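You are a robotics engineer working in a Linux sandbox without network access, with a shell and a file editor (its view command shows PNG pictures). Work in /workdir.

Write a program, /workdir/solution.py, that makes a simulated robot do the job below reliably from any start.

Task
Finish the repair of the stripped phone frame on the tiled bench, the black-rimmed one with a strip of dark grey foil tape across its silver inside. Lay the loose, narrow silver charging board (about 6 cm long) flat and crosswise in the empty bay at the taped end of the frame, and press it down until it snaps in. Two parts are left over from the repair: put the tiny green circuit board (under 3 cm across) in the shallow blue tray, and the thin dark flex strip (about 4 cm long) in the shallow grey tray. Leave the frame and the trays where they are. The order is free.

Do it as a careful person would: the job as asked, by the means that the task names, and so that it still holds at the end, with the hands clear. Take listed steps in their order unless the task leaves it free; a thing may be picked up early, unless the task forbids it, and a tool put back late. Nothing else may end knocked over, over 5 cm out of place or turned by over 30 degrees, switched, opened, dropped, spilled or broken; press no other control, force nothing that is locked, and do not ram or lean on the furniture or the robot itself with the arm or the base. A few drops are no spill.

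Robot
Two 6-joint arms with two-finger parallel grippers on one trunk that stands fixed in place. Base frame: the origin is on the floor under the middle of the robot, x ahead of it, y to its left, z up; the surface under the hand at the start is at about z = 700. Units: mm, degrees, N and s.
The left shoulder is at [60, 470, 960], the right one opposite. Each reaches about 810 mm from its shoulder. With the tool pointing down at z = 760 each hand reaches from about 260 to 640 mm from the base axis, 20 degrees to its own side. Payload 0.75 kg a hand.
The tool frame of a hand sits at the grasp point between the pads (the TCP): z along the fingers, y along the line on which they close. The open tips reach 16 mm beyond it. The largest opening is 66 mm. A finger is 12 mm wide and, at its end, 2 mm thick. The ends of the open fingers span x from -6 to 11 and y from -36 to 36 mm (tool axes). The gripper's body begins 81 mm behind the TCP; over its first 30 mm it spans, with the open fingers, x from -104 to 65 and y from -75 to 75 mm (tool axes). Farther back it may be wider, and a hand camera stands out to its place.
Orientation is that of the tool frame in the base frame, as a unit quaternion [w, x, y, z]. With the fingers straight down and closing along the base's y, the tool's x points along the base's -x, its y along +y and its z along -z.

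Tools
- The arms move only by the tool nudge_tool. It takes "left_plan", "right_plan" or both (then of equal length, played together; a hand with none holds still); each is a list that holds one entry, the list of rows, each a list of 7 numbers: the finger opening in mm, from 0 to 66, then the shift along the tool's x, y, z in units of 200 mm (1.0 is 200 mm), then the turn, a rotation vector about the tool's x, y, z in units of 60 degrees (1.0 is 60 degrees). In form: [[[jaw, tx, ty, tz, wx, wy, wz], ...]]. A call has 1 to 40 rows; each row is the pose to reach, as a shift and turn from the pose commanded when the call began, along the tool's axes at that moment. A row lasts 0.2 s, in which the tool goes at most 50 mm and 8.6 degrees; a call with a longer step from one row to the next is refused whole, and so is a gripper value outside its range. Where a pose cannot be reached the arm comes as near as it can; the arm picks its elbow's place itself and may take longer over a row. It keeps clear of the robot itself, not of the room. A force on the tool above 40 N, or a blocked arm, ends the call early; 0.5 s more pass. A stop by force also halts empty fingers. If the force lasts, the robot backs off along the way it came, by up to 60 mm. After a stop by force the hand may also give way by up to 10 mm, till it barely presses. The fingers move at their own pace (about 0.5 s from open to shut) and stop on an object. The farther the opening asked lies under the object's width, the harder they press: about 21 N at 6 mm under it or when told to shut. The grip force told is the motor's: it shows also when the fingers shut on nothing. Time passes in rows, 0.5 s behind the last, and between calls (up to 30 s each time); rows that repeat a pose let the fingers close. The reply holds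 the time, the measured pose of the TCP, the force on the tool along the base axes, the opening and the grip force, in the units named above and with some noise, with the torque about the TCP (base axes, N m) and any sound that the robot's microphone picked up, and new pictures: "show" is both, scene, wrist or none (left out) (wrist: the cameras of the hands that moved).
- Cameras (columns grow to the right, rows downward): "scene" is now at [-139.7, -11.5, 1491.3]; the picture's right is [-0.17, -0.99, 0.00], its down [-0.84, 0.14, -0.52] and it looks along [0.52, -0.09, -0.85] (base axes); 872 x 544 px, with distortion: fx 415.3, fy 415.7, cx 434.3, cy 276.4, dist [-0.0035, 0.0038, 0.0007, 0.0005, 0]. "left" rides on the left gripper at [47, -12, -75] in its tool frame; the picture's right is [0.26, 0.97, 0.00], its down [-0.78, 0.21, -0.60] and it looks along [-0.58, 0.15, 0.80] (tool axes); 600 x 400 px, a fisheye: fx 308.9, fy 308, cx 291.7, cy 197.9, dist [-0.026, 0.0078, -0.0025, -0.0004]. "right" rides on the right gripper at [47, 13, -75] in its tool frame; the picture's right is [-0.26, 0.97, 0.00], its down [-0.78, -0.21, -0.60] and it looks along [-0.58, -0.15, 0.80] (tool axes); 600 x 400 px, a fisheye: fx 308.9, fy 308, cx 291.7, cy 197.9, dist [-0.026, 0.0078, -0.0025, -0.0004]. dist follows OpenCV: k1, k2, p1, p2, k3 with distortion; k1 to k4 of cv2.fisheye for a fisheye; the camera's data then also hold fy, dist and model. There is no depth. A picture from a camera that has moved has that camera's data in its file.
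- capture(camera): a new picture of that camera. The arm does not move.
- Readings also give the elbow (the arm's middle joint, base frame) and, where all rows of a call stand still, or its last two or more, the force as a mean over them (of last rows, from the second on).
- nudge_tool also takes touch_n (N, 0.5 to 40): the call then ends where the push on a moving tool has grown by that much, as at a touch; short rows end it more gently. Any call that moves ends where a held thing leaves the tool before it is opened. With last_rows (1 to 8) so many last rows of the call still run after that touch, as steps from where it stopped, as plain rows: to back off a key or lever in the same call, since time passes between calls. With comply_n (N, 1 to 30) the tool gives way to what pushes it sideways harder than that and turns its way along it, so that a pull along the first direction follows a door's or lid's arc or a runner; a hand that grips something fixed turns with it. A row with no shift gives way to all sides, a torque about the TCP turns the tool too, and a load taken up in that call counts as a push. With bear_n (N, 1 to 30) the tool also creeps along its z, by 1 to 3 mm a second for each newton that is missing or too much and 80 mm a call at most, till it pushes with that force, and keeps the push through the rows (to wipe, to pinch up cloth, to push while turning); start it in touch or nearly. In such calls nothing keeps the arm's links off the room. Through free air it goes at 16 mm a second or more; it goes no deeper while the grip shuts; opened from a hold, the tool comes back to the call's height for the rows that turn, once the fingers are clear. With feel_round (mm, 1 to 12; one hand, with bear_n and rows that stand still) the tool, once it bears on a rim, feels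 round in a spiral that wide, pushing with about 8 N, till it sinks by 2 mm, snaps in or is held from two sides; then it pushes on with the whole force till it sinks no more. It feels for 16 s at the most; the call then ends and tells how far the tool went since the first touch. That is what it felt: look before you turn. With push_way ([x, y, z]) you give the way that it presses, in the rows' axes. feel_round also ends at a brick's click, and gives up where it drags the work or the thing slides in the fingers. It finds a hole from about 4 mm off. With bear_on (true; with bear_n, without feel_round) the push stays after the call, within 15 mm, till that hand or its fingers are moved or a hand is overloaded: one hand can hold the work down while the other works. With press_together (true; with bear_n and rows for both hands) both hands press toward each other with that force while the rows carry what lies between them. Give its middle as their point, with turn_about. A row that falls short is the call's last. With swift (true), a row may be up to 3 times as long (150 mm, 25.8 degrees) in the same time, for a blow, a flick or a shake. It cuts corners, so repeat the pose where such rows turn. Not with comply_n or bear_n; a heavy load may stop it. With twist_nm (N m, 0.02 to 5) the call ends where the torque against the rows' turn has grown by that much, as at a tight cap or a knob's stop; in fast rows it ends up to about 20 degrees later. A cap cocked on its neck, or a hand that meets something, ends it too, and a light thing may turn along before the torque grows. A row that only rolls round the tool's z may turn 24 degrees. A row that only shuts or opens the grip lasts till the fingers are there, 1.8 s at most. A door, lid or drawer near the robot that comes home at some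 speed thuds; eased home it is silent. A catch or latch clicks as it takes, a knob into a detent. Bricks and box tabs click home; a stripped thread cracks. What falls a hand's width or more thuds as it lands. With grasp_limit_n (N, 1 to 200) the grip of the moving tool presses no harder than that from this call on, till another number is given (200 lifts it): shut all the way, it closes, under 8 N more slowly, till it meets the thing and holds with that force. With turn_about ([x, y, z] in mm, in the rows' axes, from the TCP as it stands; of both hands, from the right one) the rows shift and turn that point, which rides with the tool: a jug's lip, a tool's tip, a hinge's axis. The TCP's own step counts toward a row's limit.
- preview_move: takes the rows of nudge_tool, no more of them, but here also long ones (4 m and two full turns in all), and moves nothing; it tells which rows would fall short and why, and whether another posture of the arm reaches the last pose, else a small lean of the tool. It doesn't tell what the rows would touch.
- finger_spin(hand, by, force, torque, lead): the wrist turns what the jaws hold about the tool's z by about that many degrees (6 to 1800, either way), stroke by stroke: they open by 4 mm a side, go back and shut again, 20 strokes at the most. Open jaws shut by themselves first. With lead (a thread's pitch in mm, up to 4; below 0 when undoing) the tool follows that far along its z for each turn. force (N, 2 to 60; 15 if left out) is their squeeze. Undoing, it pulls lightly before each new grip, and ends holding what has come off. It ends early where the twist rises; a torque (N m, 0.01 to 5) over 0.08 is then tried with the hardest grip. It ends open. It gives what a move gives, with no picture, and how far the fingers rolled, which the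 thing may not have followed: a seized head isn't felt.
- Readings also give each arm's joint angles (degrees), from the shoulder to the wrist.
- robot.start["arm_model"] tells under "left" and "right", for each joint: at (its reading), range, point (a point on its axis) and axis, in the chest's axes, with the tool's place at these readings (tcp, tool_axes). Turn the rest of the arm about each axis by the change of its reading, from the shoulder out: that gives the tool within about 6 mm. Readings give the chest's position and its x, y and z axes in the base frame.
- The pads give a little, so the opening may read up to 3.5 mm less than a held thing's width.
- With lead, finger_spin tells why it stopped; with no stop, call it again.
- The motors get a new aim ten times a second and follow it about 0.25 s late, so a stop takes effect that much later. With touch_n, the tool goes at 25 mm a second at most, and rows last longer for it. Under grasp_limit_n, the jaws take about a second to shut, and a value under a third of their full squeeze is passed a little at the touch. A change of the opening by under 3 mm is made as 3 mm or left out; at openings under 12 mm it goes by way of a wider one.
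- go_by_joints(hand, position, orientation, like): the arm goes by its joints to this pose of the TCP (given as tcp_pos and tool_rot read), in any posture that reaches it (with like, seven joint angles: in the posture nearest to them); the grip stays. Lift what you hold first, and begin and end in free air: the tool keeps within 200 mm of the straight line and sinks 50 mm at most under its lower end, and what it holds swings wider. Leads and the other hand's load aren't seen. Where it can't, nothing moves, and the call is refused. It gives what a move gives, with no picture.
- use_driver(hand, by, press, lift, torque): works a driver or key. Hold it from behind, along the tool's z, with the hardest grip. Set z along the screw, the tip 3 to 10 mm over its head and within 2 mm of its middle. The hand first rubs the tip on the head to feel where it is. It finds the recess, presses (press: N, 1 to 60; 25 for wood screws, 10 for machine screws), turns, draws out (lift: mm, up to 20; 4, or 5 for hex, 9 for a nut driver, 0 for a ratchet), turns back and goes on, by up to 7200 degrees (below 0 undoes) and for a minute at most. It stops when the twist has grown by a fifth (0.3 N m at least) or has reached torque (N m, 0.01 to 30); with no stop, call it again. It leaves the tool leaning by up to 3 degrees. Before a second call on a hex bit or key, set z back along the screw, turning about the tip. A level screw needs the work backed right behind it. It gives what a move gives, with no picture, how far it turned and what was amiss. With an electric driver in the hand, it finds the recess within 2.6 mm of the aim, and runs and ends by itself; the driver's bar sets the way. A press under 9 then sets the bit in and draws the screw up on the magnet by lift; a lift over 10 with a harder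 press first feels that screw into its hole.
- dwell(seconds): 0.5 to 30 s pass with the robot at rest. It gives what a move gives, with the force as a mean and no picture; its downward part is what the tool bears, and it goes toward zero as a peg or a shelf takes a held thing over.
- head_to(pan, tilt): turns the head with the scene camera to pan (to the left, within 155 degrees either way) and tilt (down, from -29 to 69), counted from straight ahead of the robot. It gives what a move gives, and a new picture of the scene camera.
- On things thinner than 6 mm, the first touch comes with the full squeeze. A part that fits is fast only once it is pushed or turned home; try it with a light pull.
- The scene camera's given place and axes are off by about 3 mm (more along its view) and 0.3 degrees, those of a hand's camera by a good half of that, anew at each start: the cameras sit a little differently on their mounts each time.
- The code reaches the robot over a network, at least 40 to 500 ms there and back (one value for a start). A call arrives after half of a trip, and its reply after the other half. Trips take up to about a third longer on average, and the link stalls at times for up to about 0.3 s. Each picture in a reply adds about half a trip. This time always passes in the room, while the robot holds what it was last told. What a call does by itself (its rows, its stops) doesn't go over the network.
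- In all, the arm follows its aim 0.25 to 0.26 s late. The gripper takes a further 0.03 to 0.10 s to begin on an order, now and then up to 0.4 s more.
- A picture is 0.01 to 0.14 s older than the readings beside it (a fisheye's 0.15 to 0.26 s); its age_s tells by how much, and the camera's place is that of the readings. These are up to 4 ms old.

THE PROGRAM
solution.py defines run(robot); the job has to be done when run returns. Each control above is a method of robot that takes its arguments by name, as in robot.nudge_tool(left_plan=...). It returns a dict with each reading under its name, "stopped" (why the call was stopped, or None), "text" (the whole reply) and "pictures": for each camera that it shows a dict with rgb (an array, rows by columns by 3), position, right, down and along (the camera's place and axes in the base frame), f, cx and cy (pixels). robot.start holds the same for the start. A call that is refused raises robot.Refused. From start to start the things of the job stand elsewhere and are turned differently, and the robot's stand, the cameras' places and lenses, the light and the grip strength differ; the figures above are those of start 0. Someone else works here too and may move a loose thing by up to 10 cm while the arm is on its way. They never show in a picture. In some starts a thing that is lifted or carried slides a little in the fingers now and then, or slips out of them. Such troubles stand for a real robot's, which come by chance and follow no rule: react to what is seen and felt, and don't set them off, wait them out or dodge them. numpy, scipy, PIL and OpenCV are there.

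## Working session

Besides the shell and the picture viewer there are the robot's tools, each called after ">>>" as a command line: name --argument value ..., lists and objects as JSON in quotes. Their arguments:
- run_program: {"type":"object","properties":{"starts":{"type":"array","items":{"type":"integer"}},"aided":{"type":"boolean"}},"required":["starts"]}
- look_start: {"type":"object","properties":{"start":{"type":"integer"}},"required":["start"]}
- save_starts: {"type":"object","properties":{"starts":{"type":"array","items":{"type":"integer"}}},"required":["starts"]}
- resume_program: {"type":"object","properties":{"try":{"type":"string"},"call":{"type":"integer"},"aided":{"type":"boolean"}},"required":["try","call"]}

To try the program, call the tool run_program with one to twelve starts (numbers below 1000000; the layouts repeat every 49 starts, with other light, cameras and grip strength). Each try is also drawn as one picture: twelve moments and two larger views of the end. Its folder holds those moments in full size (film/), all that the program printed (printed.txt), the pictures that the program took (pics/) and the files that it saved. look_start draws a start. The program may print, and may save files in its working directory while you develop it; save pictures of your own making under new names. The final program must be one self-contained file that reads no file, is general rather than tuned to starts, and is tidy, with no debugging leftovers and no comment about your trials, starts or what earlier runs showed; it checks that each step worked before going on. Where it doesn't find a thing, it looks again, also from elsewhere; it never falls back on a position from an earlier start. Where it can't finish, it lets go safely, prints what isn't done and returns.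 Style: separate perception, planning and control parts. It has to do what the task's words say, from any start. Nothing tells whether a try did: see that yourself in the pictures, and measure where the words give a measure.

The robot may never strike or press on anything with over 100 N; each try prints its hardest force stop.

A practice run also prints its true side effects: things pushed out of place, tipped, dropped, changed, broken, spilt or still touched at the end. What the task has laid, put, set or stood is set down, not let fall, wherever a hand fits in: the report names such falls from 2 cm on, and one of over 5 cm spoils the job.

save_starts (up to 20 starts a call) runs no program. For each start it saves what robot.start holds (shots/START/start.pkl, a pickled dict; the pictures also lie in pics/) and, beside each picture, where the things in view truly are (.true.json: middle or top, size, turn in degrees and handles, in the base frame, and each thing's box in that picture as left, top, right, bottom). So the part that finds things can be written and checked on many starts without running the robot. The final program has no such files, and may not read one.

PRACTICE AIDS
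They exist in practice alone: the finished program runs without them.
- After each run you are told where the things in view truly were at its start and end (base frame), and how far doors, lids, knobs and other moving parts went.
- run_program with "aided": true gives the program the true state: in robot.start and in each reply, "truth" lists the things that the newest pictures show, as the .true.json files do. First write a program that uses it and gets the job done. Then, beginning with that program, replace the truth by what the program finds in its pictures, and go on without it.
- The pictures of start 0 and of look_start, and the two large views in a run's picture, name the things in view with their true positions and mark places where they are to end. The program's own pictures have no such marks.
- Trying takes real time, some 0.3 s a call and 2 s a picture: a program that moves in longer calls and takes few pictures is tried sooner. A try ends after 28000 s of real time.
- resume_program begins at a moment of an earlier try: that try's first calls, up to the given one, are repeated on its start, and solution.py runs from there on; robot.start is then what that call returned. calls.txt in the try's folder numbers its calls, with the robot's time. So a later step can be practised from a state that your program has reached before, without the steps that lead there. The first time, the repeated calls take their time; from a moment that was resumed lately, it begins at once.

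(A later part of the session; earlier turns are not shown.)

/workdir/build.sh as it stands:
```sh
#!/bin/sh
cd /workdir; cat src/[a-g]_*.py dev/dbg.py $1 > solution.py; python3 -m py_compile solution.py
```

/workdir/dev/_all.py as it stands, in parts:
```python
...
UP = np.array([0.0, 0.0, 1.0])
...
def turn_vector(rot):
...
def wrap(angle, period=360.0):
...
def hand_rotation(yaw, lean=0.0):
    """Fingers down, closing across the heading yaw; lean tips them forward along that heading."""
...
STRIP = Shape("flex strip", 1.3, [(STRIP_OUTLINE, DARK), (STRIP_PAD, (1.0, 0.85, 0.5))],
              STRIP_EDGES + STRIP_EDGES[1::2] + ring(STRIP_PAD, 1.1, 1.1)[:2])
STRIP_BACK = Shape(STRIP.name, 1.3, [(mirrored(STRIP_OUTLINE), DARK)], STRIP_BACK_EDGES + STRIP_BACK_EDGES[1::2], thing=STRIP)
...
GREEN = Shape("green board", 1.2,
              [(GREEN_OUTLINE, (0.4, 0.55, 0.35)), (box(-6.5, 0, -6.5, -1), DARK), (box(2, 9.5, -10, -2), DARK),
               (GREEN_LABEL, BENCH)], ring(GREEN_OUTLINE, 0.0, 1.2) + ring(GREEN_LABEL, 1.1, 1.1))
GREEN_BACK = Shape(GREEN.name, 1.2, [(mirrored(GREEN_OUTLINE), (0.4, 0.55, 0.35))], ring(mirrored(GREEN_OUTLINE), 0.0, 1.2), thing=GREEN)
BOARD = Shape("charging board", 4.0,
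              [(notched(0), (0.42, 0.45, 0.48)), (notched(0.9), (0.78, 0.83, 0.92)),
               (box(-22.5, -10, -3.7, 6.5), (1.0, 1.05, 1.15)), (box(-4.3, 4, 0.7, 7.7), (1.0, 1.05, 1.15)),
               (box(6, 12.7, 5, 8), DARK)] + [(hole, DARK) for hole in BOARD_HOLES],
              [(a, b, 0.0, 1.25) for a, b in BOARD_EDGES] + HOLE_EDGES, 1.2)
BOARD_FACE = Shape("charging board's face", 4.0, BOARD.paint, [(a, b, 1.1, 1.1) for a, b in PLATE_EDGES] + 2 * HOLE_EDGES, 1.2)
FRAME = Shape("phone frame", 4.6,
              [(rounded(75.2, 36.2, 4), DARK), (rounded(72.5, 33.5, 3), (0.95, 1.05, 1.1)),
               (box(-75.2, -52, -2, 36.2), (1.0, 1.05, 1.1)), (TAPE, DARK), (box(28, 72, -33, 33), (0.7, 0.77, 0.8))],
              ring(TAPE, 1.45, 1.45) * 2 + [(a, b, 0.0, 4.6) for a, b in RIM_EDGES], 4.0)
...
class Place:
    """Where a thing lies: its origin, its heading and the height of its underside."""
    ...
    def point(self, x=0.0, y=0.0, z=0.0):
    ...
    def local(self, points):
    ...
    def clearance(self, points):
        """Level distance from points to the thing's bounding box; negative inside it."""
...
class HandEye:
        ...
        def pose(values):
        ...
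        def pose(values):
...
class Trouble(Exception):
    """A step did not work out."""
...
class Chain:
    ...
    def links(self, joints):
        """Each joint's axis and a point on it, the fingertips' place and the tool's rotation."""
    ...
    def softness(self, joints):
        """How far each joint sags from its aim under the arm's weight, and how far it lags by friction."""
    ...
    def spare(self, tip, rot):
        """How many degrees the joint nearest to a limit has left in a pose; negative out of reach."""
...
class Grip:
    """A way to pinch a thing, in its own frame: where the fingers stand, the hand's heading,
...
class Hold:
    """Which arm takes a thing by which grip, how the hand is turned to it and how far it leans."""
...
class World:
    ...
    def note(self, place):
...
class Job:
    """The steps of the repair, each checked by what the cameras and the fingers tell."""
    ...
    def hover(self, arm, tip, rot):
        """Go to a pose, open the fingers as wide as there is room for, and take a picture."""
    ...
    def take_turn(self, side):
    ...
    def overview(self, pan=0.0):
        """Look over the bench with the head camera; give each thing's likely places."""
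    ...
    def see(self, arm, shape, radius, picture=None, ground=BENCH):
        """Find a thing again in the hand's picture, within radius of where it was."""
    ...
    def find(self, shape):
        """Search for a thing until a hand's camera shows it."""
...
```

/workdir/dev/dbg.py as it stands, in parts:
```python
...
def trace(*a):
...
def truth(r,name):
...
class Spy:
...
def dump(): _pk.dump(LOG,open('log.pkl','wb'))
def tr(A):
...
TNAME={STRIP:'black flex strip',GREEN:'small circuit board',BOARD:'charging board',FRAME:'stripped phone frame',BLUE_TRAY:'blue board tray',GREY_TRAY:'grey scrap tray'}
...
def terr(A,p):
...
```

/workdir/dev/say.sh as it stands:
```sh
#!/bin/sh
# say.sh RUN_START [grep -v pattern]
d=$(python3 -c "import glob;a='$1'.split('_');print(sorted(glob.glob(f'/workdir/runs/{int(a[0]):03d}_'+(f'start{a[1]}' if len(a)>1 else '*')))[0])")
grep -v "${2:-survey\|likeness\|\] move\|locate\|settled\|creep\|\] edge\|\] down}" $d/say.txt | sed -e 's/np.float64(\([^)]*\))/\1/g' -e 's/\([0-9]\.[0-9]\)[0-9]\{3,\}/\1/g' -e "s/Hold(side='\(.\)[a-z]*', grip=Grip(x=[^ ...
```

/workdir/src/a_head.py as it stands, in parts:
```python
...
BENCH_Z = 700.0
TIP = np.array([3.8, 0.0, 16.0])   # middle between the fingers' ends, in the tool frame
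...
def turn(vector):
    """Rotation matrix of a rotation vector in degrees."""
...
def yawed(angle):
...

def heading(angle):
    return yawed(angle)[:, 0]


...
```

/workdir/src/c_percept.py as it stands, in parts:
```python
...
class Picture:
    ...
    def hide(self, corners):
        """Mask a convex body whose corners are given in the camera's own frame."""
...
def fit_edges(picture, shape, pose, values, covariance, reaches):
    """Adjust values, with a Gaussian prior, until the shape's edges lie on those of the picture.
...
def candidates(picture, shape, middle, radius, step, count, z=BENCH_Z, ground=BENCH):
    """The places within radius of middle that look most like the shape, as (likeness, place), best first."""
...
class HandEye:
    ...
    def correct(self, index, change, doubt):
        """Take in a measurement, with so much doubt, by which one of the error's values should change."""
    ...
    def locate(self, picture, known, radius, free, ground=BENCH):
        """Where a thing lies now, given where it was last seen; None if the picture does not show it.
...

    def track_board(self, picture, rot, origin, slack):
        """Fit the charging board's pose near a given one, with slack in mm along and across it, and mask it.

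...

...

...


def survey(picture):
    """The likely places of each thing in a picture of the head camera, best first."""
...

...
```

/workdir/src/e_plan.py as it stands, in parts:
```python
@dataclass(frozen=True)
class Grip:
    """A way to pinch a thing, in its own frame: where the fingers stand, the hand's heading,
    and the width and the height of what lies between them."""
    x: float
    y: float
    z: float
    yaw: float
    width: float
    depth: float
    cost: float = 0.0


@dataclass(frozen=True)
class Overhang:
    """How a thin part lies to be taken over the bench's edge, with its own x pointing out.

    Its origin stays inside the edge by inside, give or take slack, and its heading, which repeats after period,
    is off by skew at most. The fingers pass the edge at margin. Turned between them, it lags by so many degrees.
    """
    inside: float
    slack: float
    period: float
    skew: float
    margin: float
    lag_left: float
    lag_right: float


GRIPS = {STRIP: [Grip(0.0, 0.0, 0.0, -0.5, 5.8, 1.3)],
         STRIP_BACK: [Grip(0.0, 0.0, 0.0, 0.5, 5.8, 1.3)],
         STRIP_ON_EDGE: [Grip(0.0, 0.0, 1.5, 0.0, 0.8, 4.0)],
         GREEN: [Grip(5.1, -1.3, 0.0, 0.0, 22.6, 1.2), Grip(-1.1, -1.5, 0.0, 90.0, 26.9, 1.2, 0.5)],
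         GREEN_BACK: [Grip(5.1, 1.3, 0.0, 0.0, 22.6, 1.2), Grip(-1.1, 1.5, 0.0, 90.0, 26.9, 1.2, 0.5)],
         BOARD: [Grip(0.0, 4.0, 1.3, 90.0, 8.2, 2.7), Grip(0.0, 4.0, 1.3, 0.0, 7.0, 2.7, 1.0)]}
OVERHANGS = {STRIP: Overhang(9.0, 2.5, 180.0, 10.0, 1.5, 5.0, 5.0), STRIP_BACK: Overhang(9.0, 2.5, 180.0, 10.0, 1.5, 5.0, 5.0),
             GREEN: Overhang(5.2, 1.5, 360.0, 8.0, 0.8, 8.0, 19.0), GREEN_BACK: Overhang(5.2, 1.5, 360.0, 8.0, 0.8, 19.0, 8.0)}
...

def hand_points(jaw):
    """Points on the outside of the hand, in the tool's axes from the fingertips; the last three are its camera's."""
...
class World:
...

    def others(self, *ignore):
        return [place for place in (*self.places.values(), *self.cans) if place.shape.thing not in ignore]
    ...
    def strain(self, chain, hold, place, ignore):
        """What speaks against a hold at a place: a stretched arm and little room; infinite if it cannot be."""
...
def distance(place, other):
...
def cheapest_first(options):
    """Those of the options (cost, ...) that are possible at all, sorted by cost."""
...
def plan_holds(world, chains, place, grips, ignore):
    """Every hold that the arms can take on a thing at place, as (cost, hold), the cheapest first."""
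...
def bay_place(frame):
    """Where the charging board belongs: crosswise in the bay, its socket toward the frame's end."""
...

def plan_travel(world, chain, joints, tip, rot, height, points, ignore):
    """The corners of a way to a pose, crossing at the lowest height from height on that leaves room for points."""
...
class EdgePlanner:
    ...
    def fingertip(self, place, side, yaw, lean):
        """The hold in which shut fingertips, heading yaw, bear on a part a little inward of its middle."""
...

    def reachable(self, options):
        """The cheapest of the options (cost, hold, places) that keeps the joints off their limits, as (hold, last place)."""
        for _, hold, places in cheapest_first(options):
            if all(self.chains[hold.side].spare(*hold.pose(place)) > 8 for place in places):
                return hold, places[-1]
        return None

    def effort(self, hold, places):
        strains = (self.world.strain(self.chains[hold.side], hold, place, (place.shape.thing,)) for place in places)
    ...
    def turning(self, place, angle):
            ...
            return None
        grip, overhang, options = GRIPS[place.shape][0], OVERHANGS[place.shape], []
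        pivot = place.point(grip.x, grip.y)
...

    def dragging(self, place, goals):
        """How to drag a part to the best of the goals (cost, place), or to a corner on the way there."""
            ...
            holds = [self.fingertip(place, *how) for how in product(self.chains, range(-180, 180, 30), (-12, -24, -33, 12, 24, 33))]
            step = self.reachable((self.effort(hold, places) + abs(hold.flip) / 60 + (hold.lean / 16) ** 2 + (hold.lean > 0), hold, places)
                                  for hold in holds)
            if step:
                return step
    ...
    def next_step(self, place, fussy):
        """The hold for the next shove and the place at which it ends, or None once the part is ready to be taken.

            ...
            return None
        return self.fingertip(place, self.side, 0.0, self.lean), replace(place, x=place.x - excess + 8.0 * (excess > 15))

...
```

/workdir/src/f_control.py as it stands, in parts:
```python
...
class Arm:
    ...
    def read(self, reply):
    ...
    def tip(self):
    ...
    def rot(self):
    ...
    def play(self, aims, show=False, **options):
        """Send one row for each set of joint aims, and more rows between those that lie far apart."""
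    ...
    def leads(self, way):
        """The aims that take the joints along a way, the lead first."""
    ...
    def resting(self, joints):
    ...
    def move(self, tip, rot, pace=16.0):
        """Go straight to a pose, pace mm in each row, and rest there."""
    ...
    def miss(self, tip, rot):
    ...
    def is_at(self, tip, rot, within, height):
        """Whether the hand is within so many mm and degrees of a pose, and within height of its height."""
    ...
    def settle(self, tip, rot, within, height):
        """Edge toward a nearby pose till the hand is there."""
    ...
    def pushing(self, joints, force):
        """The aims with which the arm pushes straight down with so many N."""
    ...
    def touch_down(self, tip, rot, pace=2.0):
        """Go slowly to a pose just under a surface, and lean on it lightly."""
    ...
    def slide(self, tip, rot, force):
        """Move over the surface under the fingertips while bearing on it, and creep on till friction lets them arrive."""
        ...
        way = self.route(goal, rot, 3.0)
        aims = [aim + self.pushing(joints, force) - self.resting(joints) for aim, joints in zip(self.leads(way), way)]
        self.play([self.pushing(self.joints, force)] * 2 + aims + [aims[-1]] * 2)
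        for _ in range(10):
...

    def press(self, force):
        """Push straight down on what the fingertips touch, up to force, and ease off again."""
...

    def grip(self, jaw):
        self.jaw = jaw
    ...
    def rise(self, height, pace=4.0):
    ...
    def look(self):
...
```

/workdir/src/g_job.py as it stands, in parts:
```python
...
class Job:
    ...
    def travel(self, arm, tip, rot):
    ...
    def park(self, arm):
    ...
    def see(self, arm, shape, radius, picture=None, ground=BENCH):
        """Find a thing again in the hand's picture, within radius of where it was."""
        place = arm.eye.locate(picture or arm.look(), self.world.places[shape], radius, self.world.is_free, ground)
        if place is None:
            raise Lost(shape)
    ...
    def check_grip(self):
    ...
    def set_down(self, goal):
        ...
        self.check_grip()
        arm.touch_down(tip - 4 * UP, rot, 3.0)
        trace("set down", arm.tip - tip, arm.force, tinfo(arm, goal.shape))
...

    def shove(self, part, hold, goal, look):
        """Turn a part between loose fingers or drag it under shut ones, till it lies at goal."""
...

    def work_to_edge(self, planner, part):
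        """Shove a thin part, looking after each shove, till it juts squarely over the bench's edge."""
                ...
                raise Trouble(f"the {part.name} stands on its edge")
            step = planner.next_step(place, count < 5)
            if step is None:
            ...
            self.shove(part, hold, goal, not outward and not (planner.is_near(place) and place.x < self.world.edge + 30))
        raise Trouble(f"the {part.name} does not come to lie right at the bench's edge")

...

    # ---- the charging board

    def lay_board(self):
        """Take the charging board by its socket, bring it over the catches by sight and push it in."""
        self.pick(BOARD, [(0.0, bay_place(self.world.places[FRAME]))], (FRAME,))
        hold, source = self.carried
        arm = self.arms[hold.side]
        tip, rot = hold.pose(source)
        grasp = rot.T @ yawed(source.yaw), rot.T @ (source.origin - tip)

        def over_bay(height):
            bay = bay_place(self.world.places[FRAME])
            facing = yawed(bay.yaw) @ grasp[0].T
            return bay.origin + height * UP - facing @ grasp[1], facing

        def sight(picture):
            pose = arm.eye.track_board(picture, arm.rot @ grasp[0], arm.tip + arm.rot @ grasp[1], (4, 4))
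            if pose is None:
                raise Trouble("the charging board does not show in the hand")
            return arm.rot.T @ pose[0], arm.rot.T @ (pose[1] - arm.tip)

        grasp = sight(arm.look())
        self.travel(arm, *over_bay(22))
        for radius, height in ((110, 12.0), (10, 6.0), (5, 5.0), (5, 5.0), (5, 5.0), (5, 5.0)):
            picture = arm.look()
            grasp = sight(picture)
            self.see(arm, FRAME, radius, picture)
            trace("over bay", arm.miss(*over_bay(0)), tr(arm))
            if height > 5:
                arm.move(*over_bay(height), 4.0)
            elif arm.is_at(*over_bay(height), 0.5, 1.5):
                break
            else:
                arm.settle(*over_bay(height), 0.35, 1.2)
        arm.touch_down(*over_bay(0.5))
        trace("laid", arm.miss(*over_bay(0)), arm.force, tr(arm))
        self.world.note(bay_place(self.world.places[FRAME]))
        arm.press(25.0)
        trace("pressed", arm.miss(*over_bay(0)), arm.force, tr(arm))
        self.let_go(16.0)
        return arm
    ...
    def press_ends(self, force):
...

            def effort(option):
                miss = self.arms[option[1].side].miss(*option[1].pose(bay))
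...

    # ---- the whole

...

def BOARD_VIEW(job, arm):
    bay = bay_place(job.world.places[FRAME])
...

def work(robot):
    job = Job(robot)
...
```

```bash
cd /workdir; python3 - <<'E'
def sub(path, old, new, count=1):
    s=open(path).read(); assert old in s,(path,old); open(path,'w').write(s.replace(old,new,count))
sub('src/f_control.py','''    def press(self, force):''','''    def twist(self, angle, force, pace=5.0):
        """Turn the upright hand with its last joint alone, while the fingertips bear lightly on the bench."""
        roll = np.eye(6)[5] * np.sign(self.chain.links(self.joints)[0][5] @ UP)
        aim = self.pushing(self.joints, force)
        self.play([aim + roll * part for part in np.linspace(0.0, angle, 2 + int(abs(angle) / pace))] + [aim + roll * angle])

    def press(self, force):''')
E
cat > dev/e17.py <<'E'
def run(robot):
    robot=Spy(robot)
    try: main(robot)
    finally: dump()
def main(robot):
    J=Job(robot); J.overview()
    for part,side in ((STRIP,'right'),(GREEN,'left')):
        A=J.take_turn(side); pl=J.world.places[part]
        try: J.see(A,part,130,J.hover(A,pl.point(0,0,40),hand_rotation(0)))
        except Lost: J.find(part)
        def T():
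            t=truth(A.reply,TNAME[part]); return np.array([*t['centre'][:2],t['yaw'],t['tilt']]) if t else np.full(4,np.nan)
        if part is STRIP: modes=[((0,0,0,5.8),gap,f,s) for gap,f in ((7.8,2),(10.5,2),(7.8,5),(10.5,0.5)) for s in (1,-1,-1,1)]
        else: modes=[m for f,more in ((2,0),(2,1),(4,0)) for m in (((3.5,-1.3,0,22.6),25+more,f,1),((-1.1,-4,90,26.9),28.6+more*0.6,f,-1))*2]
        for (x,y,gy,w),gap,f,sense in modes:
            try:
                pl=J.world.places[part]; flip=0 if abs(wrap(pl.yaw+gy+sense*40))<90 else 180
                if pl.shape is GREEN_BACK: break
                h=Hold(side,Grip(x,y,0,gy,w,1.2),flip,0.0); tip,rot=h.pose(pl)
                J.see(A,part,30,J.hover(A,tip+12*UP,rot)); tip,rot=h.pose(J.world.places[part])
                A.jaw=w+9; A.move(tip+6*UP,rot,4.0); A.settle(tip+5*UP,rot,0.7,2.0); A.touch_down(tip-2*UP,rot)
                A.grip(gap); t0=T(); r0=A.rot; z0=A.tip[2]; g=A.gap; out=''
                for a in (80,):
                    A.twist(a*sense,f); t1=T(); out+=f' hand {turn_vector(A.rot@r0.T)[2]:.0f} z {A.tip[2]-z0:.1f} part {(t1-t0)[:2]} lag {abs(wrap(t1[2]-t0[2]-turn_vector(A.rot@r0.T)[2])):.0f} tilt {t1[3]}'
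                A.grip(w+9); A.rise(12); t2=T()
                trace('TRIAL',part.name[:4],sense,gap,f,'gap',g,out,'lift',(t2-t1)[:3])
                J.world.note(replace(J.world.places[part],yaw=J.world.places[part].yaw+wrap(t2[2]-t0[2])))
            except Lost: trace('TR lost'); J.find(part)
            except Trouble as e: trace('TRIAL',part.name[:4],sense,gap,f,str(e)[:90],T()); A.jaw=w+9; A.rise(14); J.find(part)
E
./build.sh dev/e17.py
```

```text
(no output)
```

>>> run_program --starts '[0,4]' --aided true

```text
start 0: the program ran to its end; ended at 765 s after 271 calls; force stops 0; side effects: none; picture: runs/029_start0/film.png
truly, at the start (base frame, mm): stripped phone frame middle [500.0, 3.0, 703.0], turned -2.0 degrees; small circuit board middle [363.0, 246.0, 701.0], turned -124.0 degrees; board tray top [494.0, 214.0, 702.0], turned -76.0 degrees; black flex strip middle [433.0, -221.0, 701.0], turned 90.0 degrees; scrap tray top [589.0, -258.0, 702.0], turned 62.0 degrees; charging board middle [470.0, 80.0, 702.0], turned -90.0 degrees; blue board tray middle [494.0, 214.0, 712.0], turned -76.0 degrees; foil tape tail middle [463.0, 24.0, 702.0], turned to 0.2 degrees (shut 0.0, open 100.0); foil tape tail middle [462.0, 8.0, 702.0], turned to -0.2 degrees (shut 0.0, open 100.0); foil tape strip middle [461.0, -11.0, 702.0], turned -2.0 degrees; grey scrap tray middle [589.0, -258.0, 712.0], turned 62.0 degrees; empty red can middle [666.0, 404.0, 768.0], turned -132.0 degrees
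truly, at the end (base frame, mm): stripped phone frame middle [500.0, 3.0, 703.0], turned -2.0 degrees; small circuit board middle [356.0, 248.0, 701.0], turned 174.0 degrees; board tray top [494.0, 214.0, 702.0], turned -76.0 degrees; black flex strip middle [427.0, -248.0, 701.0], turned 52.0 degrees; scrap tray top [589.0, -258.0, 702.0], turned 62.0 degrees; blue board tray middle [494.0, 214.0, 712.0], turned -76.0 degrees; charging board middle [470.0, 80.0, 702.0], turned -90.0 degrees; foil tape tail middle [463.0, 24.0, 702.0], turned to 0.2 degrees (shut 0.0, open 100.0); foil tape tail middle [462.0, 8.0, 702.0], turned to -0.2 degrees (shut 0.0, open 100.0); foil tape strip middle [461.0, -11.0, 702.0], turned -2.0 degrees; empty red can middle [666.0, 404.0, 768.0], turned -132.0 degrees; white backlight panel middle [767.0, 276.0, 713.0], turned -128.0 degrees; grey scrap tray middle [589.0, -258.0, 712.0], turned 62.0 degrees; small ivory phone shell middle [779.0, 251.0, 709.0], turned -95.0 degrees; white tablet back cover middle [781.0, 322.0, 707.0], turned -89.0 degrees; half-peeled display middle [792.0, 304.0, 712.0], turned -122.0 degrees
truly, parts that move: foil tape tail turns from 0 (shut) to 100 (open) degrees: 0.2 at the start, 0.2 to 0.2 on the way, 0.2 at the end; foil tape tail turns from 0 (shut) to 100 (open) degrees: -0.2 at the start, -0.2 to -0.2 on the way, -0.2 at the end; near board catch slides from 0 (shut) to 1 (open) mm: -0 at the start, -0 to -0 on the way, -0 at the end; far board catch slides from 0 (shut) to 1 (open) mm: -0 at the start, -0 to -0 on the way, -0 at the end

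start 4: the program ran to its end; ended at 806 s after 323 calls; force stops 0; side effects: none; picture: runs/029_start4/film.png
truly, at the start (base frame, mm): stripped phone frame middle [446.0, 4.0, 703.0], turned -97.0 degrees; small circuit board middle [446.0, 303.0, 701.0], turned 100.0 degrees; board tray top [541.0, 210.0, 702.0], turned 91.0 degrees; black flex strip middle [407.0, -140.0, 701.0], turned -104.0 degrees; scrap tray top [534.0, -223.0, 702.0], turned -12.0 degrees; blue board tray middle [541.0, 210.0, 712.0], turned 91.0 degrees; charging board middle [420.0, 130.0, 702.0], turned -90.0 degrees; foil tape strip middle [435.0, 44.0, 702.0], turned -97.0 degrees; foil tape tail middle [455.0, 41.0, 702.0], turned to -0.2 degrees (shut 0.0, open 100.0); foil tape tail middle [471.0, 39.0, 702.0], turned to 0.2 degrees (shut 0.0, open 100.0); empty red can middle [616.0, 454.0, 768.0], turned -132.0 degrees; grey scrap tray middle [534.0, -223.0, 712.0], turned -12.0 degrees; white backlight panel middle [717.0, 326.0, 713.0], turned -128.0 degrees; small ivory phone shell middle [729.0, 301.0, 709.0], turned -95.0 degrees; half-peeled display middle [742.0, 354.0, 712.0], turned -122.0 degrees; white tablet back cover middle [731.0, 372.0, 707.0], turned -89.0 degrees
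truly, at the end (base frame, mm): stripped phone frame middle [446.0, 4.0, 703.0], turned -97.0 degrees; small circuit board middle [463.0, 341.0, 701.0], turned 148.0 degrees; board tray top [542.0, 208.0, 702.0], turned 92.0 degrees; black flex strip middle [376.0, -132.0, 701.0], turned -94.0 degrees; scrap tray top [534.0, -223.0, 702.0], turned -12.0 degrees; blue board tray middle [542.0, 208.0, 712.0], turned 92.0 degrees; glue crumb middle [611.0, 377.0, 701.0], turned 60.0 degrees; empty red can middle [616.0, 454.0, 768.0], turned -132.0 degrees; charging board middle [420.0, 130.0, 702.0], turned -90.0 degrees; white backlight panel middle [717.0, 326.0, 713.0], turned -128.0 degrees; small ivory phone shell middle [729.0, 301.0, 709.0], turned -95.0 degrees; white tablet back cover middle [731.0, 372.0, 707.0], turned -89.0 degrees; half-peeled display middle [742.0, 354.0, 712.0], turned -122.0 degrees; foil tape strip middle [435.0, 44.0, 702.0], turned -97.0 degrees; foil tape tail middle [455.0, 41.0, 702.0], turned to -0.2 degrees (shut 0.0, open 100.0); foil tape tail middle [471.0, 39.0, 702.0], turned to 0.2 degrees (shut 0.0, open 100.0)
truly, parts that move: foil tape tail turns from 0 (shut) to 100 (open) degrees: -0.2 at the start, -0.2 to -0.2 on the way, -0.2 at the end; foil tape tail turns from 0 (shut) to 100 (open) degrees: 0.2 at the start, 0.2 to 0.2 on the way, 0.2 at the end; near board catch slides from 0 (shut) to 1 (open) mm: -0 at the start, -0 to -0 on the way, -0 at the end; far board catch slides from 0 (shut) to 1 (open) mm: -0 at the start, -0 to -0 on the way, -0 at the end
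```

```bash
cd /workdir; for s in 0 4; do dev/say.sh 29_$s | grep 'TR' | cut -d' ' -f3- | cut -c1-130; done
```

```text
flex 1 7.8 2 gap 7.1 hand 80 z -0.2 part [-3. -2.] lag 6 tilt 0.0 lift [0. 0. 0.]
flex -1 7.8 2 gap 8.2 hand -80 z 0.3 part [3. 0.] lag 9 tilt 0.0 lift [0. 0. 0.]
flex -1 7.8 2 gap 7.5 hand -80 z -0.1 part [-5. 5.] lag 7 tilt 0.0 lift [0. 0. 0.]
flex 1 7.8 2 gap 6.8 hand 80 z 0.2 part [ 3. -5.] lag 4 tilt 0.0 lift [0. 0. 0.]
flex 1 10.5 2 gap 10.5 hand 80 z -0.0 part [-3. -1.] lag 17 tilt 0.0 lift [0. 0. 0.]
flex -1 10.5 2 gap 10.5 hand -79 z 0.2 part [3. 0.] lag 19 tilt 0.0 lift [0. 0. 0.]
flex -1 10.5 2 gap 11.1 hand -80 z -0.1 part [-4. 3.] lag 20 tilt 0.0 lift [0. 0. 0.]
flex 1 10.5 2 gap 10.5 hand 80 z 0.2 part [ 3. -4.] lag 19 tilt 0.0 lift [0. 0. 0.]
flex 1 7.8 5 gap 8.7 hand 80 z -0.1 part [ 6. -25.] lag 59 tilt 0.0 lift [0. 0. 0.]
flex -1 7.8 5 gap 7.5 hand -80 z -0.1 part [-7. 3.] lag 8 tilt 0.0 lift [0. 0. 0.]
flex -1 7.8 5 gap 7.8 hand -80 z -0.1 part [0. 6.] lag 9 tilt 0.0 lift [0. 0. 0.]
flex 1 7.8 5 gap 8.0 hand 80 z -0.1 part [-1. -4.] lag 8 tilt 0.0 lift [0. 0. 0.]
flex 1 10.5 0.5 gap 10.2 hand 80 z 0.7 part [ 5. -3.] lag 18 tilt 0.0 lift [0. 0. 0.]
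flex -1 10.5 0.5 gap 10.4 hand -80 z -0.0 part [-5. 2.] lag 19 tilt 0.0 lift [0. 0. 0.]
flex -1 10.5 0.5 gap 10.4 hand -80 z 0.3 part [0. 6.] lag 19 tilt 0.0 lift [0. 0. 0.]
flex 1 10.5 0.5 gap 10.0 hand 80 z 0.6 part [-1. -7.] lag 17 tilt 0.0 lift [0. 0. 0.]
gree 1 25 2 gap 24.5 hand 80 z 0.2 part [-9. -1.] lag 8 tilt 0.0 lift [0. 0. 0.]
gree -1 28.6 2 gap 28.7 hand -80 z -0.1 part [ 6. -5.] lag 12 tilt 0.0 lift [0. 0. 0.]
gree 1 25 2 gap 25.3 hand 80 z 0.2 part [-7. -1.] lag 13 tilt 0.0 lift [0. 0. 1.]
gree -1 28.6 2 gap 28.7 hand -80 z 0.1 part [ 3. -3.] lag 11 tilt 0.0 lift [0. 0. 0.]
gree 1 26 2 gap 26.9 hand 80 z 0.3 part [-7. 0.] lag 15 tilt 0.0 lift [0. 0. 0.]
gree -1 29.2 2 gap 29.6 hand -80 z -0.1 part [ 2. -1.] lag 12 tilt 0.0 lift [0. 0. 0.]
lost
gree -1 29.2 2 gap 29.6 hand -80 z -0.0 part [5. 6.] lag 24 tilt 0.0 lift [0. 0. 0.]
gree 1 25 4 gap 25.3 hand 79 z 0.2 part [0. 6.] lag 12 tilt 0.0 lift [0. 0. 0.]
gree -1 28.6 4 gap 28.2 hand -80 z -0.4 part [ 0. -2.] lag 7 tilt 0.0 lift [0. 0. 0.]
gree 1 25 4 gap 26.5 hand 80 z 0.2 part [0. 7.] lag 11 tilt 0.0 lift [0. 0. 0.]
gree -1 28.6 4 gap 28.9 hand -80 z 0.1 part [-3. -4.] lag 14 tilt 0.0 lift [0. 0. 0.]
flex 1 7.8 2 gap 8.2 hand 80 z 0.2 part [-3. 0.] lag 9 tilt 0.0 lift [0. 0. 0.]
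flex -1 7.8 2 gap 8.6 hand -79 z 0.2 part [-4. 0.] lag 7 tilt 0.0 lift [0. 0. 0.]
flex -1 7.8 2 gap 7.0 hand -79 z -0.2 part [0. 3.] lag 4 tilt 0.0 lift [ 0. 0. 360.]
flex 1 7.8 2 gap 8.4 hand 80 z -0.0 part [-1. -4.] lag 5 tilt 0.0 lift [0. 0. 0.]
flex 1 10.5 2 gap 10.4 hand 80 z -0.0 part [-4. 1.] lag 17 tilt 0.0 lift [-1. 0. 1.]
flex -1 10.5 2 gap 10.4 hand -80 z 0.1 part [-2. 1.] lag 18 tilt 0.0 lift [0. 0. 0.]
flex -1 10.5 2 gap 10.8 hand -79 z -0.1 part [-1. 2.] lag 20 tilt 0.0 lift [0. 0. 0.]
flex 1 10.5 2 gap 10.6 hand 80 z 0.3 part [ 2. -2.] lag 20 tilt 0.0 lift [0. 0. 0.]
flex 1 7.8 5 gap 8.4 hand 80 z 0.3 part [-6. 0.] lag 9 tilt 0.0 lift [0. 0. 0.]
flex -1 7.8 5 gap 9.4 hand -80 z 0.1 part [1. 2.] lag 12 tilt 0.0 lift [ 0. 0. -1.]
flex -1 7.8 5 gap 8.4 hand -80 z -0.4 part [-2. 3.] lag 11 tilt 0.0 lift [0. 0. 0.]
flex 1 7.8 5 gap 8.0 hand 80 z 0.1 part [ 2. -2.] lag 6 tilt 0.0 lift [0. 0. 0.]
flex 1 10.5 0.5 gap 10.8 hand 80 z 0.5 part [-8. 1.] lag 19 tilt 0.0 lift [0. 0. 0.]
flex -1 10.5 0.5 gap 11.0 hand -80 z 0.4 part [-3. 1.] lag 19 tilt 0.0 lift [ 0. 0. -1.]
flex -1 10.5 0.5 gap 11.4 hand -80 z 0.1 part [-2. 3.] lag 20 tilt 0.0 lift [0. 0. 0.]
flex 1 10.5 0.5 gap 10.4 hand 80 z 0.2 part [ 2. -1.] lag 18 tilt 0.0 lift [0. 0. 0.]
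gree 1 25 2 gap 25.0 hand 80 z 0.2 part [-2. 2.] lag 9 tilt 0.0 lift [0. 0. 0.]
gree -1 28.6 2 gap 29.2 hand -80 z 0.4 part [4. 3.] lag 24 tilt 0.0 lift [0. 0. 0.]
gree 1 25 2 gap 25.2 hand 80 z 0.1 part [4. 2.] lag 13 tilt 0.0 lift [0. 0. 0.]
gree -1 28.6 2 gap 28.4 hand -80 z 0.1 part [1. 5.] lag 11 tilt 0.0 lift [0. 0. 0.]
gree 1 26 2 gap 26.0 hand 80 z 0.1 part [-3. 0.] lag 15 tilt 0.0 lift [0. 0. 1.]
gree -1 29.2 2 gap 29.2 hand -80 z 0.1 part [2. 6.] lag 18 tilt 0.0 lift [0. 0. 0.]
gree 1 26 2 gap 26.0 hand 80 z 0.5 part [5. 1.] lag 20 tilt 7.0 lift [0. 0. 0.]
gree -1 29.2 2 gap 29.2 hand -80 z -0.0 part [4. 5.] lag 29 tilt 0.0 lift [0. 0. 0.]
gree 1 25 4 gap 24.8 hand 80 z 0.3 part [2. 3.] lag 8 tilt 0.0 lift [0. 0. 0.]
gree -1 28.6 4 gap 28.4 hand -80 z 0.1 part [-3. 5.] lag 8 tilt 0.0 lift [-1. 0. 0.]
gree 1 25 4 gap 24.6 hand 80 z 0.2 part [-2. 1.] lag 9 tilt 0.0 lift [0. 0. 0.]
gree -1 28.6 4 gap 28.6 hand -80 z 0.3 part [4. 5.] lag 31 tilt 0.0 lift [0. 0. 0.]
```

```bash
cd /workdir; grep -l SOUND runs/*/say.txt | tail -8; for f in $(grep -l 'on end' runs/*/say.txt | tail -5); do echo $f; grep 'SOUND\|laid\|pressed\|on end\|inspect\|STOP\|TROUB' $f | sed -e 's/  */ /g' | cut -c1-190; done | head -70
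```

```text
runs/012_start3/say.txt
runs/013_start3/say.txt
runs/023_start6/say.txt
runs/013_start3/say.txt
[21] TROUBLE Lost('the grey tray is not where it was')
[51] TROUBLE Lost('the grey tray is not where it was')
[69] TROUBLE Trouble('the fingers missed the flex strip')
[87] STOPPED stopped in row 5 (right hand): the held thing left the tool; the commanded pose is now the measured one
[88] TROUBLE Trouble('the right arm was stopped: stopped in row 5 (right hand): the held thing left the tool; the commanded pose is now the measured one')
[108] STOPPED stopped in row 3 (right hand): the force on the tool passed its limit at 40 N (the readings are from after the stop); the commanded pose is now the measured one
[109] TROUBLE Trouble('the right arm was stopped: stopped in row 3 (right hand): the force on the tool passed its limit at 40 N (the readings are from after the stop); the commanded pose is 
[124] TROUBLE Trouble('the fingers missed the flex strip')
[166] STOPPED stopped in row 4 (left hand): the held thing left the tool; the commanded pose is now the measured one
[167] TROUBLE Trouble('the left arm was stopped: stopped in row 4 (left hand): the held thing left the tool; the commanded pose is now the measured one')
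[190] TROUBLE Lost('the blue tray is not where it was')
[209] STOPPED stopped in row 4 (left hand): the held thing left the tool; the commanded pose is now the measured one
[210] TROUBLE Trouble('the left arm was stopped: stopped in row 4 (left hand): the held thing left the tool; the commanded pose is now the measured one')
[231] STOPPED stopped in row 4 (left hand): the held thing left the tool; the commanded pose is now the measured one
[232] TROUBLE Trouble('the left arm was stopped: stopped in row 4 (left hand): the held thing left the tool; the commanded pose is now the measured one')
[248] STOPPED stopped in row 4 (left hand): the held thing left the tool; the commanded pose is now the measured one
[249] TROUBLE Trouble('the left arm was stopped: stopped in row 4 (left hand): the held thing left the tool; the commanded pose is now the measured one')
[269] STOPPED stopped in row 5 (left hand): the held thing left the tool; the commanded pose is now the measured one
[270] TROUBLE Trouble('the left arm was stopped: stopped in row 5 (left hand): the held thing left the tool; the commanded pose is now the measured one')
[291] STOPPED stopped in row 4 (left hand): the held thing left the tool; the commanded pose is now the measured one
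[292] TROUBLE Trouble('the left arm was stopped: stopped in row 4 (left hand): the held thing left the tool; the commanded pose is now the measured one')
[313] STOPPED stopped in row 4 (left hand): the held thing left the tool; the commanded pose is now the measured one
[314] TROUBLE Trouble('the left arm was stopped: stopped in row 4 (left hand): the held thing left the tool; the commanded pose is now the measured one')
[379] laid [-0.13 1.1 -3.09 0.26 0.01 0.03] [-1.87 2.79 3.15] T 1.1 -1.0 z[703.0, 710.0] yaw0.0 tilt7 [('near', -0.0)]
[380] pressed [-0.11 0.83 -1.77 0.02 -0.09 -0. ] [ 3.2 -4.8 -2.7] T 0.2 -1.3 z[703.0, 712.0] yaw0.0 tilt11 [('near', -0.0)]
[385] inspect [-0.35 0.12 2.42] [ 4.03 2.4 -1.19] T 0.1 -0.2 z[703.0, 709.0] yaw-1.0 tilt2 [('far ', 0.1)]
[390] on end -10 [ 1.79 -2.41 4.91] [-0.84 2.04 5.7 ] T 0.1 -0.2 z[701.0, 709.0] yaw-1.0 tilt3 [('far ', -0.0)]
[391] STOPPED stopped in row 12 (left hand): the force on the tool passed its limit at 40 N (the readings are from after the stop); the commanded pose is now the measured one
[391] SOUND ['heard: snap']
[392] TROUBLE Trouble('the left arm was stopped: stopped in row 12 (left hand): the force on the tool passed its limit at 40 N (the readings are from after the stop); the commanded pose is n
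[416] TROUBLE Lost('the charging board is not where it was')
[447] TROUBLE Lost('the charging board is not where it was')
[496] TROUBLE Trouble('the charging board is nowhere to be seen')
```

```bash
cd /workdir; python3 - <<'E'
def sub(path, old, new, count=1):
    s=open(path).read(); assert old in s,(path,old); open(path,'w').write(s.replace(old,new,count))
def between(path,a,b,new):
    s=open(path).read(); i=s.index(a); j=s.index(b,i) if b else len(s); open(path,'w').write(s[:i]+new+s[j:])
p='src/e_plan.py'
between(p,'@dataclass(frozen=True)\nclass Overhang','GRIPS = {','''@dataclass(frozen=True)
class Cage:
    """A loose grip that turns a thin part on the bench: the fingers' gap, and the degrees by which the part lags."""
    grip: Grip
    gap: float
    lag: float

    def mirrored(self):
        return Cage(replace(self.grip, y=-self.grip.y, yaw=-self.grip.yaw), self.gap, self.lag)


@dataclass(frozen=True)
class Overhang:
    """How a thin part lies to be taken over the bench's edge, with its own x pointing out.

    Its origin stays inside the edge by inside, give or take slack, and its heading, which repeats after period,
    is off by skew at most. The fingers pass the edge at margin. The cages turn it to the left and to the right.
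    """
    inside: float
    slack: float
    period: float
    skew: float
    margin: float
    left: Cage
    right: Cage

    def mirrored(self):
        return replace(self, left=self.right.mirrored(), right=self.left.mirrored())


''')
between(p,'OVERHANGS = {','BAY = ','''STRIP_CAGE = Cage(GRIPS[STRIP][0], 10.5, 18.5)
OVERHANGS = {STRIP: Overhang(9.0, 2.5, 180.0, 10.0, 1.5, STRIP_CAGE, STRIP_CAGE),
             GREEN: Overhang(5.2, 1.5, 360.0, 8.0, 0.8, Cage(Grip(3.5, -1.3, 0.0, 0.0, 22.6, 1.2), 25.5, 13.0),
                             Cage(Grip(-1.1, -4.0, 0.0, 90.0, 26.9, 1.2), 28.8, 15.0))}
OVERHANGS.update({STRIP_BACK: OVERHANGS[STRIP].mirrored(), GREEN_BACK: OVERHANGS[GREEN].mirrored()})
BOARD_ENDS = [[Grip(26.0 * end, 0.0, 1.25, 90.0, 0.0, 0.0), Grip(24.0 * end, 0.0, 1.25, 0.0, 0.0, 0.0, 0.5)] for end in (-1, 1)]
''')
sub(p,'''def hand_points(jaw):''','''@dataclass(frozen=True)
class Shove:
    """One move of a thin part on the bench: turned by sweep between fingers gap apart, or dragged under shut ones."""
    hold: Hold
    goal: Place
    gap: float = 0.0
    sweep: float = 0.0


def hand_points(jaw):''')
between(p,'    def reachable(self','    def effort','''    def reachable(self, options):
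        """The shove of the cheapest of the options (cost, shove, places) that keeps the joints off their limits, or None."""
        for _, shove, places in cheapest_first(options):
            if all(self.chains[shove.hold.side].spare(*shove.hold.pose(place)) > 8 for place in places):
                return shove
        return None

''')
between(p,'        grip, overhang, options = GRIPS','    def dragging','''        cage, options = OVERHANGS[place.shape].left if angle > 0 else OVERHANGS[place.shape].right, []
        for side, flip, stroke in product(self.chains, (0.0, 180.0), {np.clip(angle, -most, most) for most in (180.0, 90.0, 45.0)}):
            hold, sweep = Hold(side, cage.grip, flip, 0.0), stroke + np.sign(angle) * cage.lag
            tip, rot = hold.pose(place)
            pivot = tip - rot @ TIP
            *places, goal = (Place(place.shape, *(pivot + yawed(part) @ (place.origin - pivot))[:2], place.yaw + part)
                             for part in [*np.linspace(0.0, sweep, 2 + int(abs(sweep) / 10)), stroke])
            options.append((self.effort(hold, places) + abs(angle - stroke) / 10, Shove(hold, goal, cage.gap, sweep), places))
        return self.reachable(option for option in options if option[0] < 20)

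''')
sub(p,'''            step = self.reachable((self.effort(hold, places) + abs(hold.flip) / 60 + (hold.lean / 16) ** 2 + (hold.lean > 0), hold, places)
                                  for hold in holds)
''','''            step = self.reachable((self.effort(hold, places) + abs(hold.flip) / 60 + (hold.lean / 16) ** 2 + (hold.lean > 0),
                                   Shove(hold, end), places) for hold in holds)
''')
sub(p,'"""The hold for the next shove and the place at which it ends, or None once the part is ready to be taken.','"""The next shove, or None once the part is ready to be taken.')
sub(p,'return self.fingertip(place, self.side, 0.0, self.lean), replace(place, x=place.x - excess + 8.0 * (excess > 15))','return Shove(self.fingertip(place, self.side, 0.0, self.lean), replace(place, x=place.x - excess + 8.0 * (excess > 15)))')
sub(p,'''def plan_travel(''','''def plan_press(world, chains, board, grips, miss):
    """The hold for pressing one end of the charging board, and the same hold on the bare bench next to it.

    miss(side, tip, rot) tells how far that hand is from a pose now.
    """
    options = []
    for cost, hold in plan_holds(world, chains, board, grips, (BOARD, FRAME)):
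        way = miss(hold.side, *hold.pose(board))
        for x, y in ((np.sign(hold.grip.x) * 49.0, 0.0), (hold.grip.x, 26.0), (0.0, 26.0)):
            beside = replace(hold, grip=replace(hold.grip, x=x, y=y, z=BENCH_Z - board.z))
            options.append((cost + np.linalg.norm(way[:3]) / 50 + np.linalg.norm(way[3:]) / 10 + np.hypot(x - hold.grip.x, y) / 30
                            + world.strain(chains[hold.side], beside, board, (BOARD, FRAME)), hold, beside))
    if not cheapest_first(options):
        raise Trouble("neither hand reaches the end of the charging board")
    return cheapest_first(options)[0][1:]


def plan_travel(''')

p='src/f_control.py'
between(p,'    def press(self, force):','    def grip(','''    def press(self, limit):
        """Push straight down on what the fingertips touch, ever harder till it snaps or limit is read, and ease off."""
        joints, snaps, force = self.joints, self.snaps, 3.0
        while self.snaps == snaps and self.force[2] < limit - 2 and force < limit + 8:
            more = min(7.0, 0.8 * (limit - self.force[2]))
            self.play([self.pushing(joints, force + more * share) for share in (0.35, 0.7, 1.0, 1.0, 1.0)])
            force += more
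            trace("press", force, self.force, self.tip[2], tr(self))
        self.play([self.pushing(self.joints, part) for part in [*np.arange(force - 6, 3.0, -6.0), 2.5, 2.5]])

''')
sub(p,'def twist(self, angle, force, pace=5.0):','def twist(self, angle):')
sub(p,'''        aim = self.pushing(self.joints, force)
        self.play([aim + roll * part for part in np.linspace(0.0, angle, 2 + int(abs(angle) / pace))] + [aim + roll * angle])''','''        aim = self.pushing(self.joints, 2.5)
        self.play([aim + roll * part for part in np.linspace(0.0, angle, 2 + int(abs(angle) / 5))] + [aim + roll * angle])''')
sub(p,'''        aims = [aim + self.pushing(joints, force) - self.resting(joints) for aim, joints in zip(self.leads(way), way)]
''','''        sense = np.clip((way[-1] - way[0]) / 0.2, -1, 1)
        aims = [self.pushing(joints, force) + sense * self.chain.softness(joints)[1] for joints in way]
''')

p='src/c_percept.py'
between(p,'    def track_board(','def survey(','''    def track_board(self, picture, guesses, doubt):
        """Fit the charging board's pose near the likeliest of the guesses (rotation, origin), and mask it.

        Gives its rotation and origin, or None. Only its bright face is used, which shows on any ground.
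        doubt tells how well its height and its tilt are known.
        """
        spread, best = np.diag(np.square([2.0, 2.0, 0.7 * doubt, 2.0 * doubt, 2.0 * doubt, 3.0])), None
        for rot, origin in guesses:
            def in_camera(values, rot=rot, origin=origin):
                return picture.axes.T @ rot @ turn(values[3:]), picture.axes.T @ (origin + rot @ values[:3] - picture.eye)

            fit = fit_edges(picture, BOARD_FACE, in_camera, np.zeros(6), spread, (4, 3, 2, 1.5, 1.5))
            if fit.seen > 0.3 and (best is None or fit.matched > best[0].matched + 0.05):
                best = fit, *in_camera(fit.values)
            if best and best[0].matched > 0.75:
                break
        trace("track", best and (best[0].values, best[0].seen, best[0].matched))
        if best is None or best[0].matched < 0.5:
            return None
        _, facing, at = best
        picture.hide(BOARD.corners() @ facing.T + at)
        return picture.axes @ facing, picture.eye + picture.axes @ at

    def locate_on_frame(self, picture, known, radius):
        """Where the charging board lies on the frame, given where it was; None if the picture does not show it."""
        guesses = poses_near(yawed(known.yaw), known.origin, 4)
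        for _, place in candidates(picture, BOARD, known.origin, radius, 1.0, 6, known.z):
            guesses += poses_near(yawed(place.yaw), place.origin, 2)
        pose = self.track_board(picture, guesses, 2.0)
        return pose and Place(BOARD, *pose[1][:2], yaw_of(pose[0]), max(pose[1][2], BENCH_Z + 1))


def poses_near(rot, origin, slack):
    """A pose and its neighbours up to slack mm away in its own plane, the nearest first."""
    shifts = sorted(product(range(-slack, slack + 1, 2), repeat=2), key=np.linalg.norm)
    return [(rot, origin + rot @ [x, y, 0.0]) for x, y in shifts]


''')
sub('src/a_head.py','def heading(','''def yaw_of(rot):
    return np.degrees(np.arctan2(rot[1, 0], rot[0, 0]))


def heading(''')

p='src/g_job.py'
between(p,'    def shove(self','    def work_to_edge','''    def shove(self, part, shove, look):
        """Turn a part between loose fingers or drag it under shut ones; with look, see it again just before."""
        hold, goal = shove.hold, shove.goal
        arm, place = self.take_turn(hold.side), self.world.places[part]
        trace("SHOVE", hold, goal)
        if look:
            tip, rot = hold.pose(place)
            seen = self.see(arm, part, 20, self.hover(arm, tip + 14 * UP, rot))
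            if seen.shape is not place.shape or distance(seen, place) > 8 or abs(wrap(seen.yaw - place.yaw)) > 12:
                return
            place = seen
        tip, rot = hold.pose(place)
        arm.jaw = hold.jaw if shove.gap else 0.0
        arm.move(tip + 6 * UP, rot, 4.0)
        arm.settle(tip + 5 * UP, rot, 0.7, 2.0)
        arm.touch_down(tip - 2 * UP, rot)
        trace("down", arm.tip - tip, turn_vector(arm.rot @ rot.T), arm.force)
        if shove.gap:
            arm.grip(shove.gap)
            arm.twist(shove.sweep)
            arm.grip(hold.jaw)
        else:
            start = arm.tip
            arm.slide(start + goal.origin - place.origin, rot, 4.0)
            goal = Place(place.shape, *(place.origin + arm.tip - start)[:2], place.yaw)
            trace("touch z", arm.tip[2] - tip[2])
            arm.eye.correct(2, np.clip(tip[2] - arm.tip[2], -3.0, 3.0), 0.3)
        self.world.note(goal)
        arm.rise(14.0)
        trace("shoved", goal, terr(arm, goal))

''')
between(p,'            step = planner.next_step','        raise Trouble(f"the {part.name} does not come','''            shove = planner.next_step(place, count < 5)
            if shove is None:
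                return
            arm, outward = self.arms[shove.hold.side], shove.goal.x < planner.waiting_x - 10
            self.shove(part, shove, not outward and place.x > self.world.edge + 25)
''')
sub(p,'arm.touch_down(tip - 4 * UP, rot, 3.0)','arm.touch_down(tip - 5.5 * UP, rot, 3.0)')
sub(p,'''        place = arm.eye.locate(picture or arm.look(), self.world.places[shape], radius, self.world.is_free, ground)
        if place is None:''','''        picture, known = picture or arm.look(), self.world.places[shape]
        if shape is BOARD and known.z > BENCH_Z and self.world.on_frame(known):
            self.see(arm, FRAME, 25, picture)
            place = arm.eye.locate_on_frame(picture, known, min(radius, 40))
        else:
            place = arm.eye.locate(picture, known, radius, self.world.is_free, ground)
        if place is None:''')
sub('src/e_plan.py','''    def others(self''','''    def on_frame(self, place):
        """Whether any corner of a thing lies over the frame."""
        corners = place.shape.corners() @ yawed(place.yaw).T + place.origin
        return FRAME in self.places and self.places[FRAME].clearance(np.vstack([corners, place.origin])).min() < 0

    def others(self''')
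between(p,'    # ---- the charging board','    # ---- the whole','''    # ---- the charging board

    def lay_board(self):
        """Take the charging board by its socket, bring it over the catches by sight and push it in."""
        self.pick(BOARD, [(0.0, bay_place(self.world.places[FRAME]))], (FRAME,))
        hold, source = self.carried
        arm, (tip, rot) = self.arms[hold.side], hold.pose(source)
        level, offset = rot.T @ yawed(source.yaw), rot.T @ (source.origin - tip)   # the board in the tool's axes

        def sight(picture):
            """The board's shift and turn in the fingers, in its own plane."""
            facing, at = arm.rot @ level, arm.tip + arm.rot @ offset
            pose = arm.eye.track_board(picture, poses_near(facing @ yawed(twist), at + facing @ shift, 4), 1.0)
            if pose is None:
                raise Trouble("the charging board does not show in the hand")
            return (pose[1] - at) @ facing * [1, 1, 0], yaw_of(facing.T @ pose[0])

        def over_bay(height):
            bay = bay_place(self.world.places[FRAME])
            facing = yawed(bay.yaw - twist) @ level.T
            return bay.origin + height * UP - facing @ (offset + level @ shift), facing

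        shift, twist = np.zeros(3), 0.0
        shift, twist = sight(arm.look())
        self.travel(arm, *over_bay(22))
        for radius, height in ((25, 12.0), (10, 6.0), *[(5, 5.5)] * 6):
            picture = arm.look()
            self.check_grip()
            shift, twist = sight(picture)
            self.see(arm, FRAME, radius, picture)
            trace("over bay", shift, twist, arm.miss(*over_bay(0)), tr(arm))
            if radius > 5:
                arm.move(*over_bay(height), 4.0)
            elif arm.is_at(*over_bay(height), 0.5, 1.5):
                break
            else:
                arm.settle(*over_bay(height), 0.35, 1.2)
        arm.touch_down(*over_bay(0.5))
        trace("laid", arm.miss(*over_bay(0)), arm.force, tr(arm))
        arm.press(24.0)
        trace("pressed", arm.miss(*over_bay(0)), arm.force, tr(arm))
        self.world.note(bay_place(self.world.places[FRAME]))
        self.let_go(16.0)
        return arm

    def touch(self, arm, tip, rot):
        """Set the shut fingertips down on a point."""
        arm.jaw = 0.0
        arm.move(tip + 9 * UP, rot, 6.0)
        arm.settle(tip + 8 * UP, rot, 0.8, 2.0)
        arm.touch_down(tip - 3 * UP, rot, 2.5)

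    def press_end(self, grips):
        """Press one end of the charging board under its catch; tell how high it then stands over its seat."""
        hold, beside = plan_press(self.world, self.chains, bay_place(self.world.places[FRAME]), grips,
                                  lambda side, tip, rot: self.arms[side].miss(tip, rot))
        arm = self.take_turn(hold.side)
        tip, rot = hold.pose(bay_place(self.world.places[FRAME]))
        bay = bay_place(self.see(arm, FRAME, 25, self.hover(arm, tip + 16 * UP, rot)))
        self.touch(arm, *beside.pose(bay))
        floor = arm.miss(*beside.pose(bay))[2]
        arm.rise(12.0)
        self.touch(arm, *hold.pose(bay))
        trace("on end", hold, beside.grip.x, beside.grip.y, floor, floor - arm.miss(*hold.pose(bay))[2], arm.force, tr(arm))
        arm.press(28.0)
        height = floor - arm.miss(*hold.pose(bay))[2]
        trace("pressed end", height, arm.miss(*hold.pose(bay))[:2], arm.force, tr(arm))
        arm.rise(14.0)
        return height

    def fit_board(self):
        """Lay the charging board in the bay and press it home."""
        arm = self.lay_board()
        place = self.see(arm, BOARD, 10, self.hover(arm, arm.tip, arm.rot))
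        trace("inspect", bay_place(self.world.places[FRAME]).local(place.origin), wrap(place.yaw - self.world.places[FRAME].yaw - 90), tr(arm))
        for grips in BOARD_ENDS:
            self.press_end(grips)

''')
between(p,'def BOARD_VIEW','def work(','')
E
cat > dev/e18.py <<'E'
def run(robot):
    robot=Spy(robot)
    try:
        job=Job(robot); job.overview()
        globals()['ATTEMPTS']=2
        print(job.carry_out(job.fit_board,BOARD,FRAME))
        job.recover()
        for arm in job.arms.values(): job.park(arm)
    finally: dump()
E
./build.sh dev/e18.py
```

```text
(no output)
```

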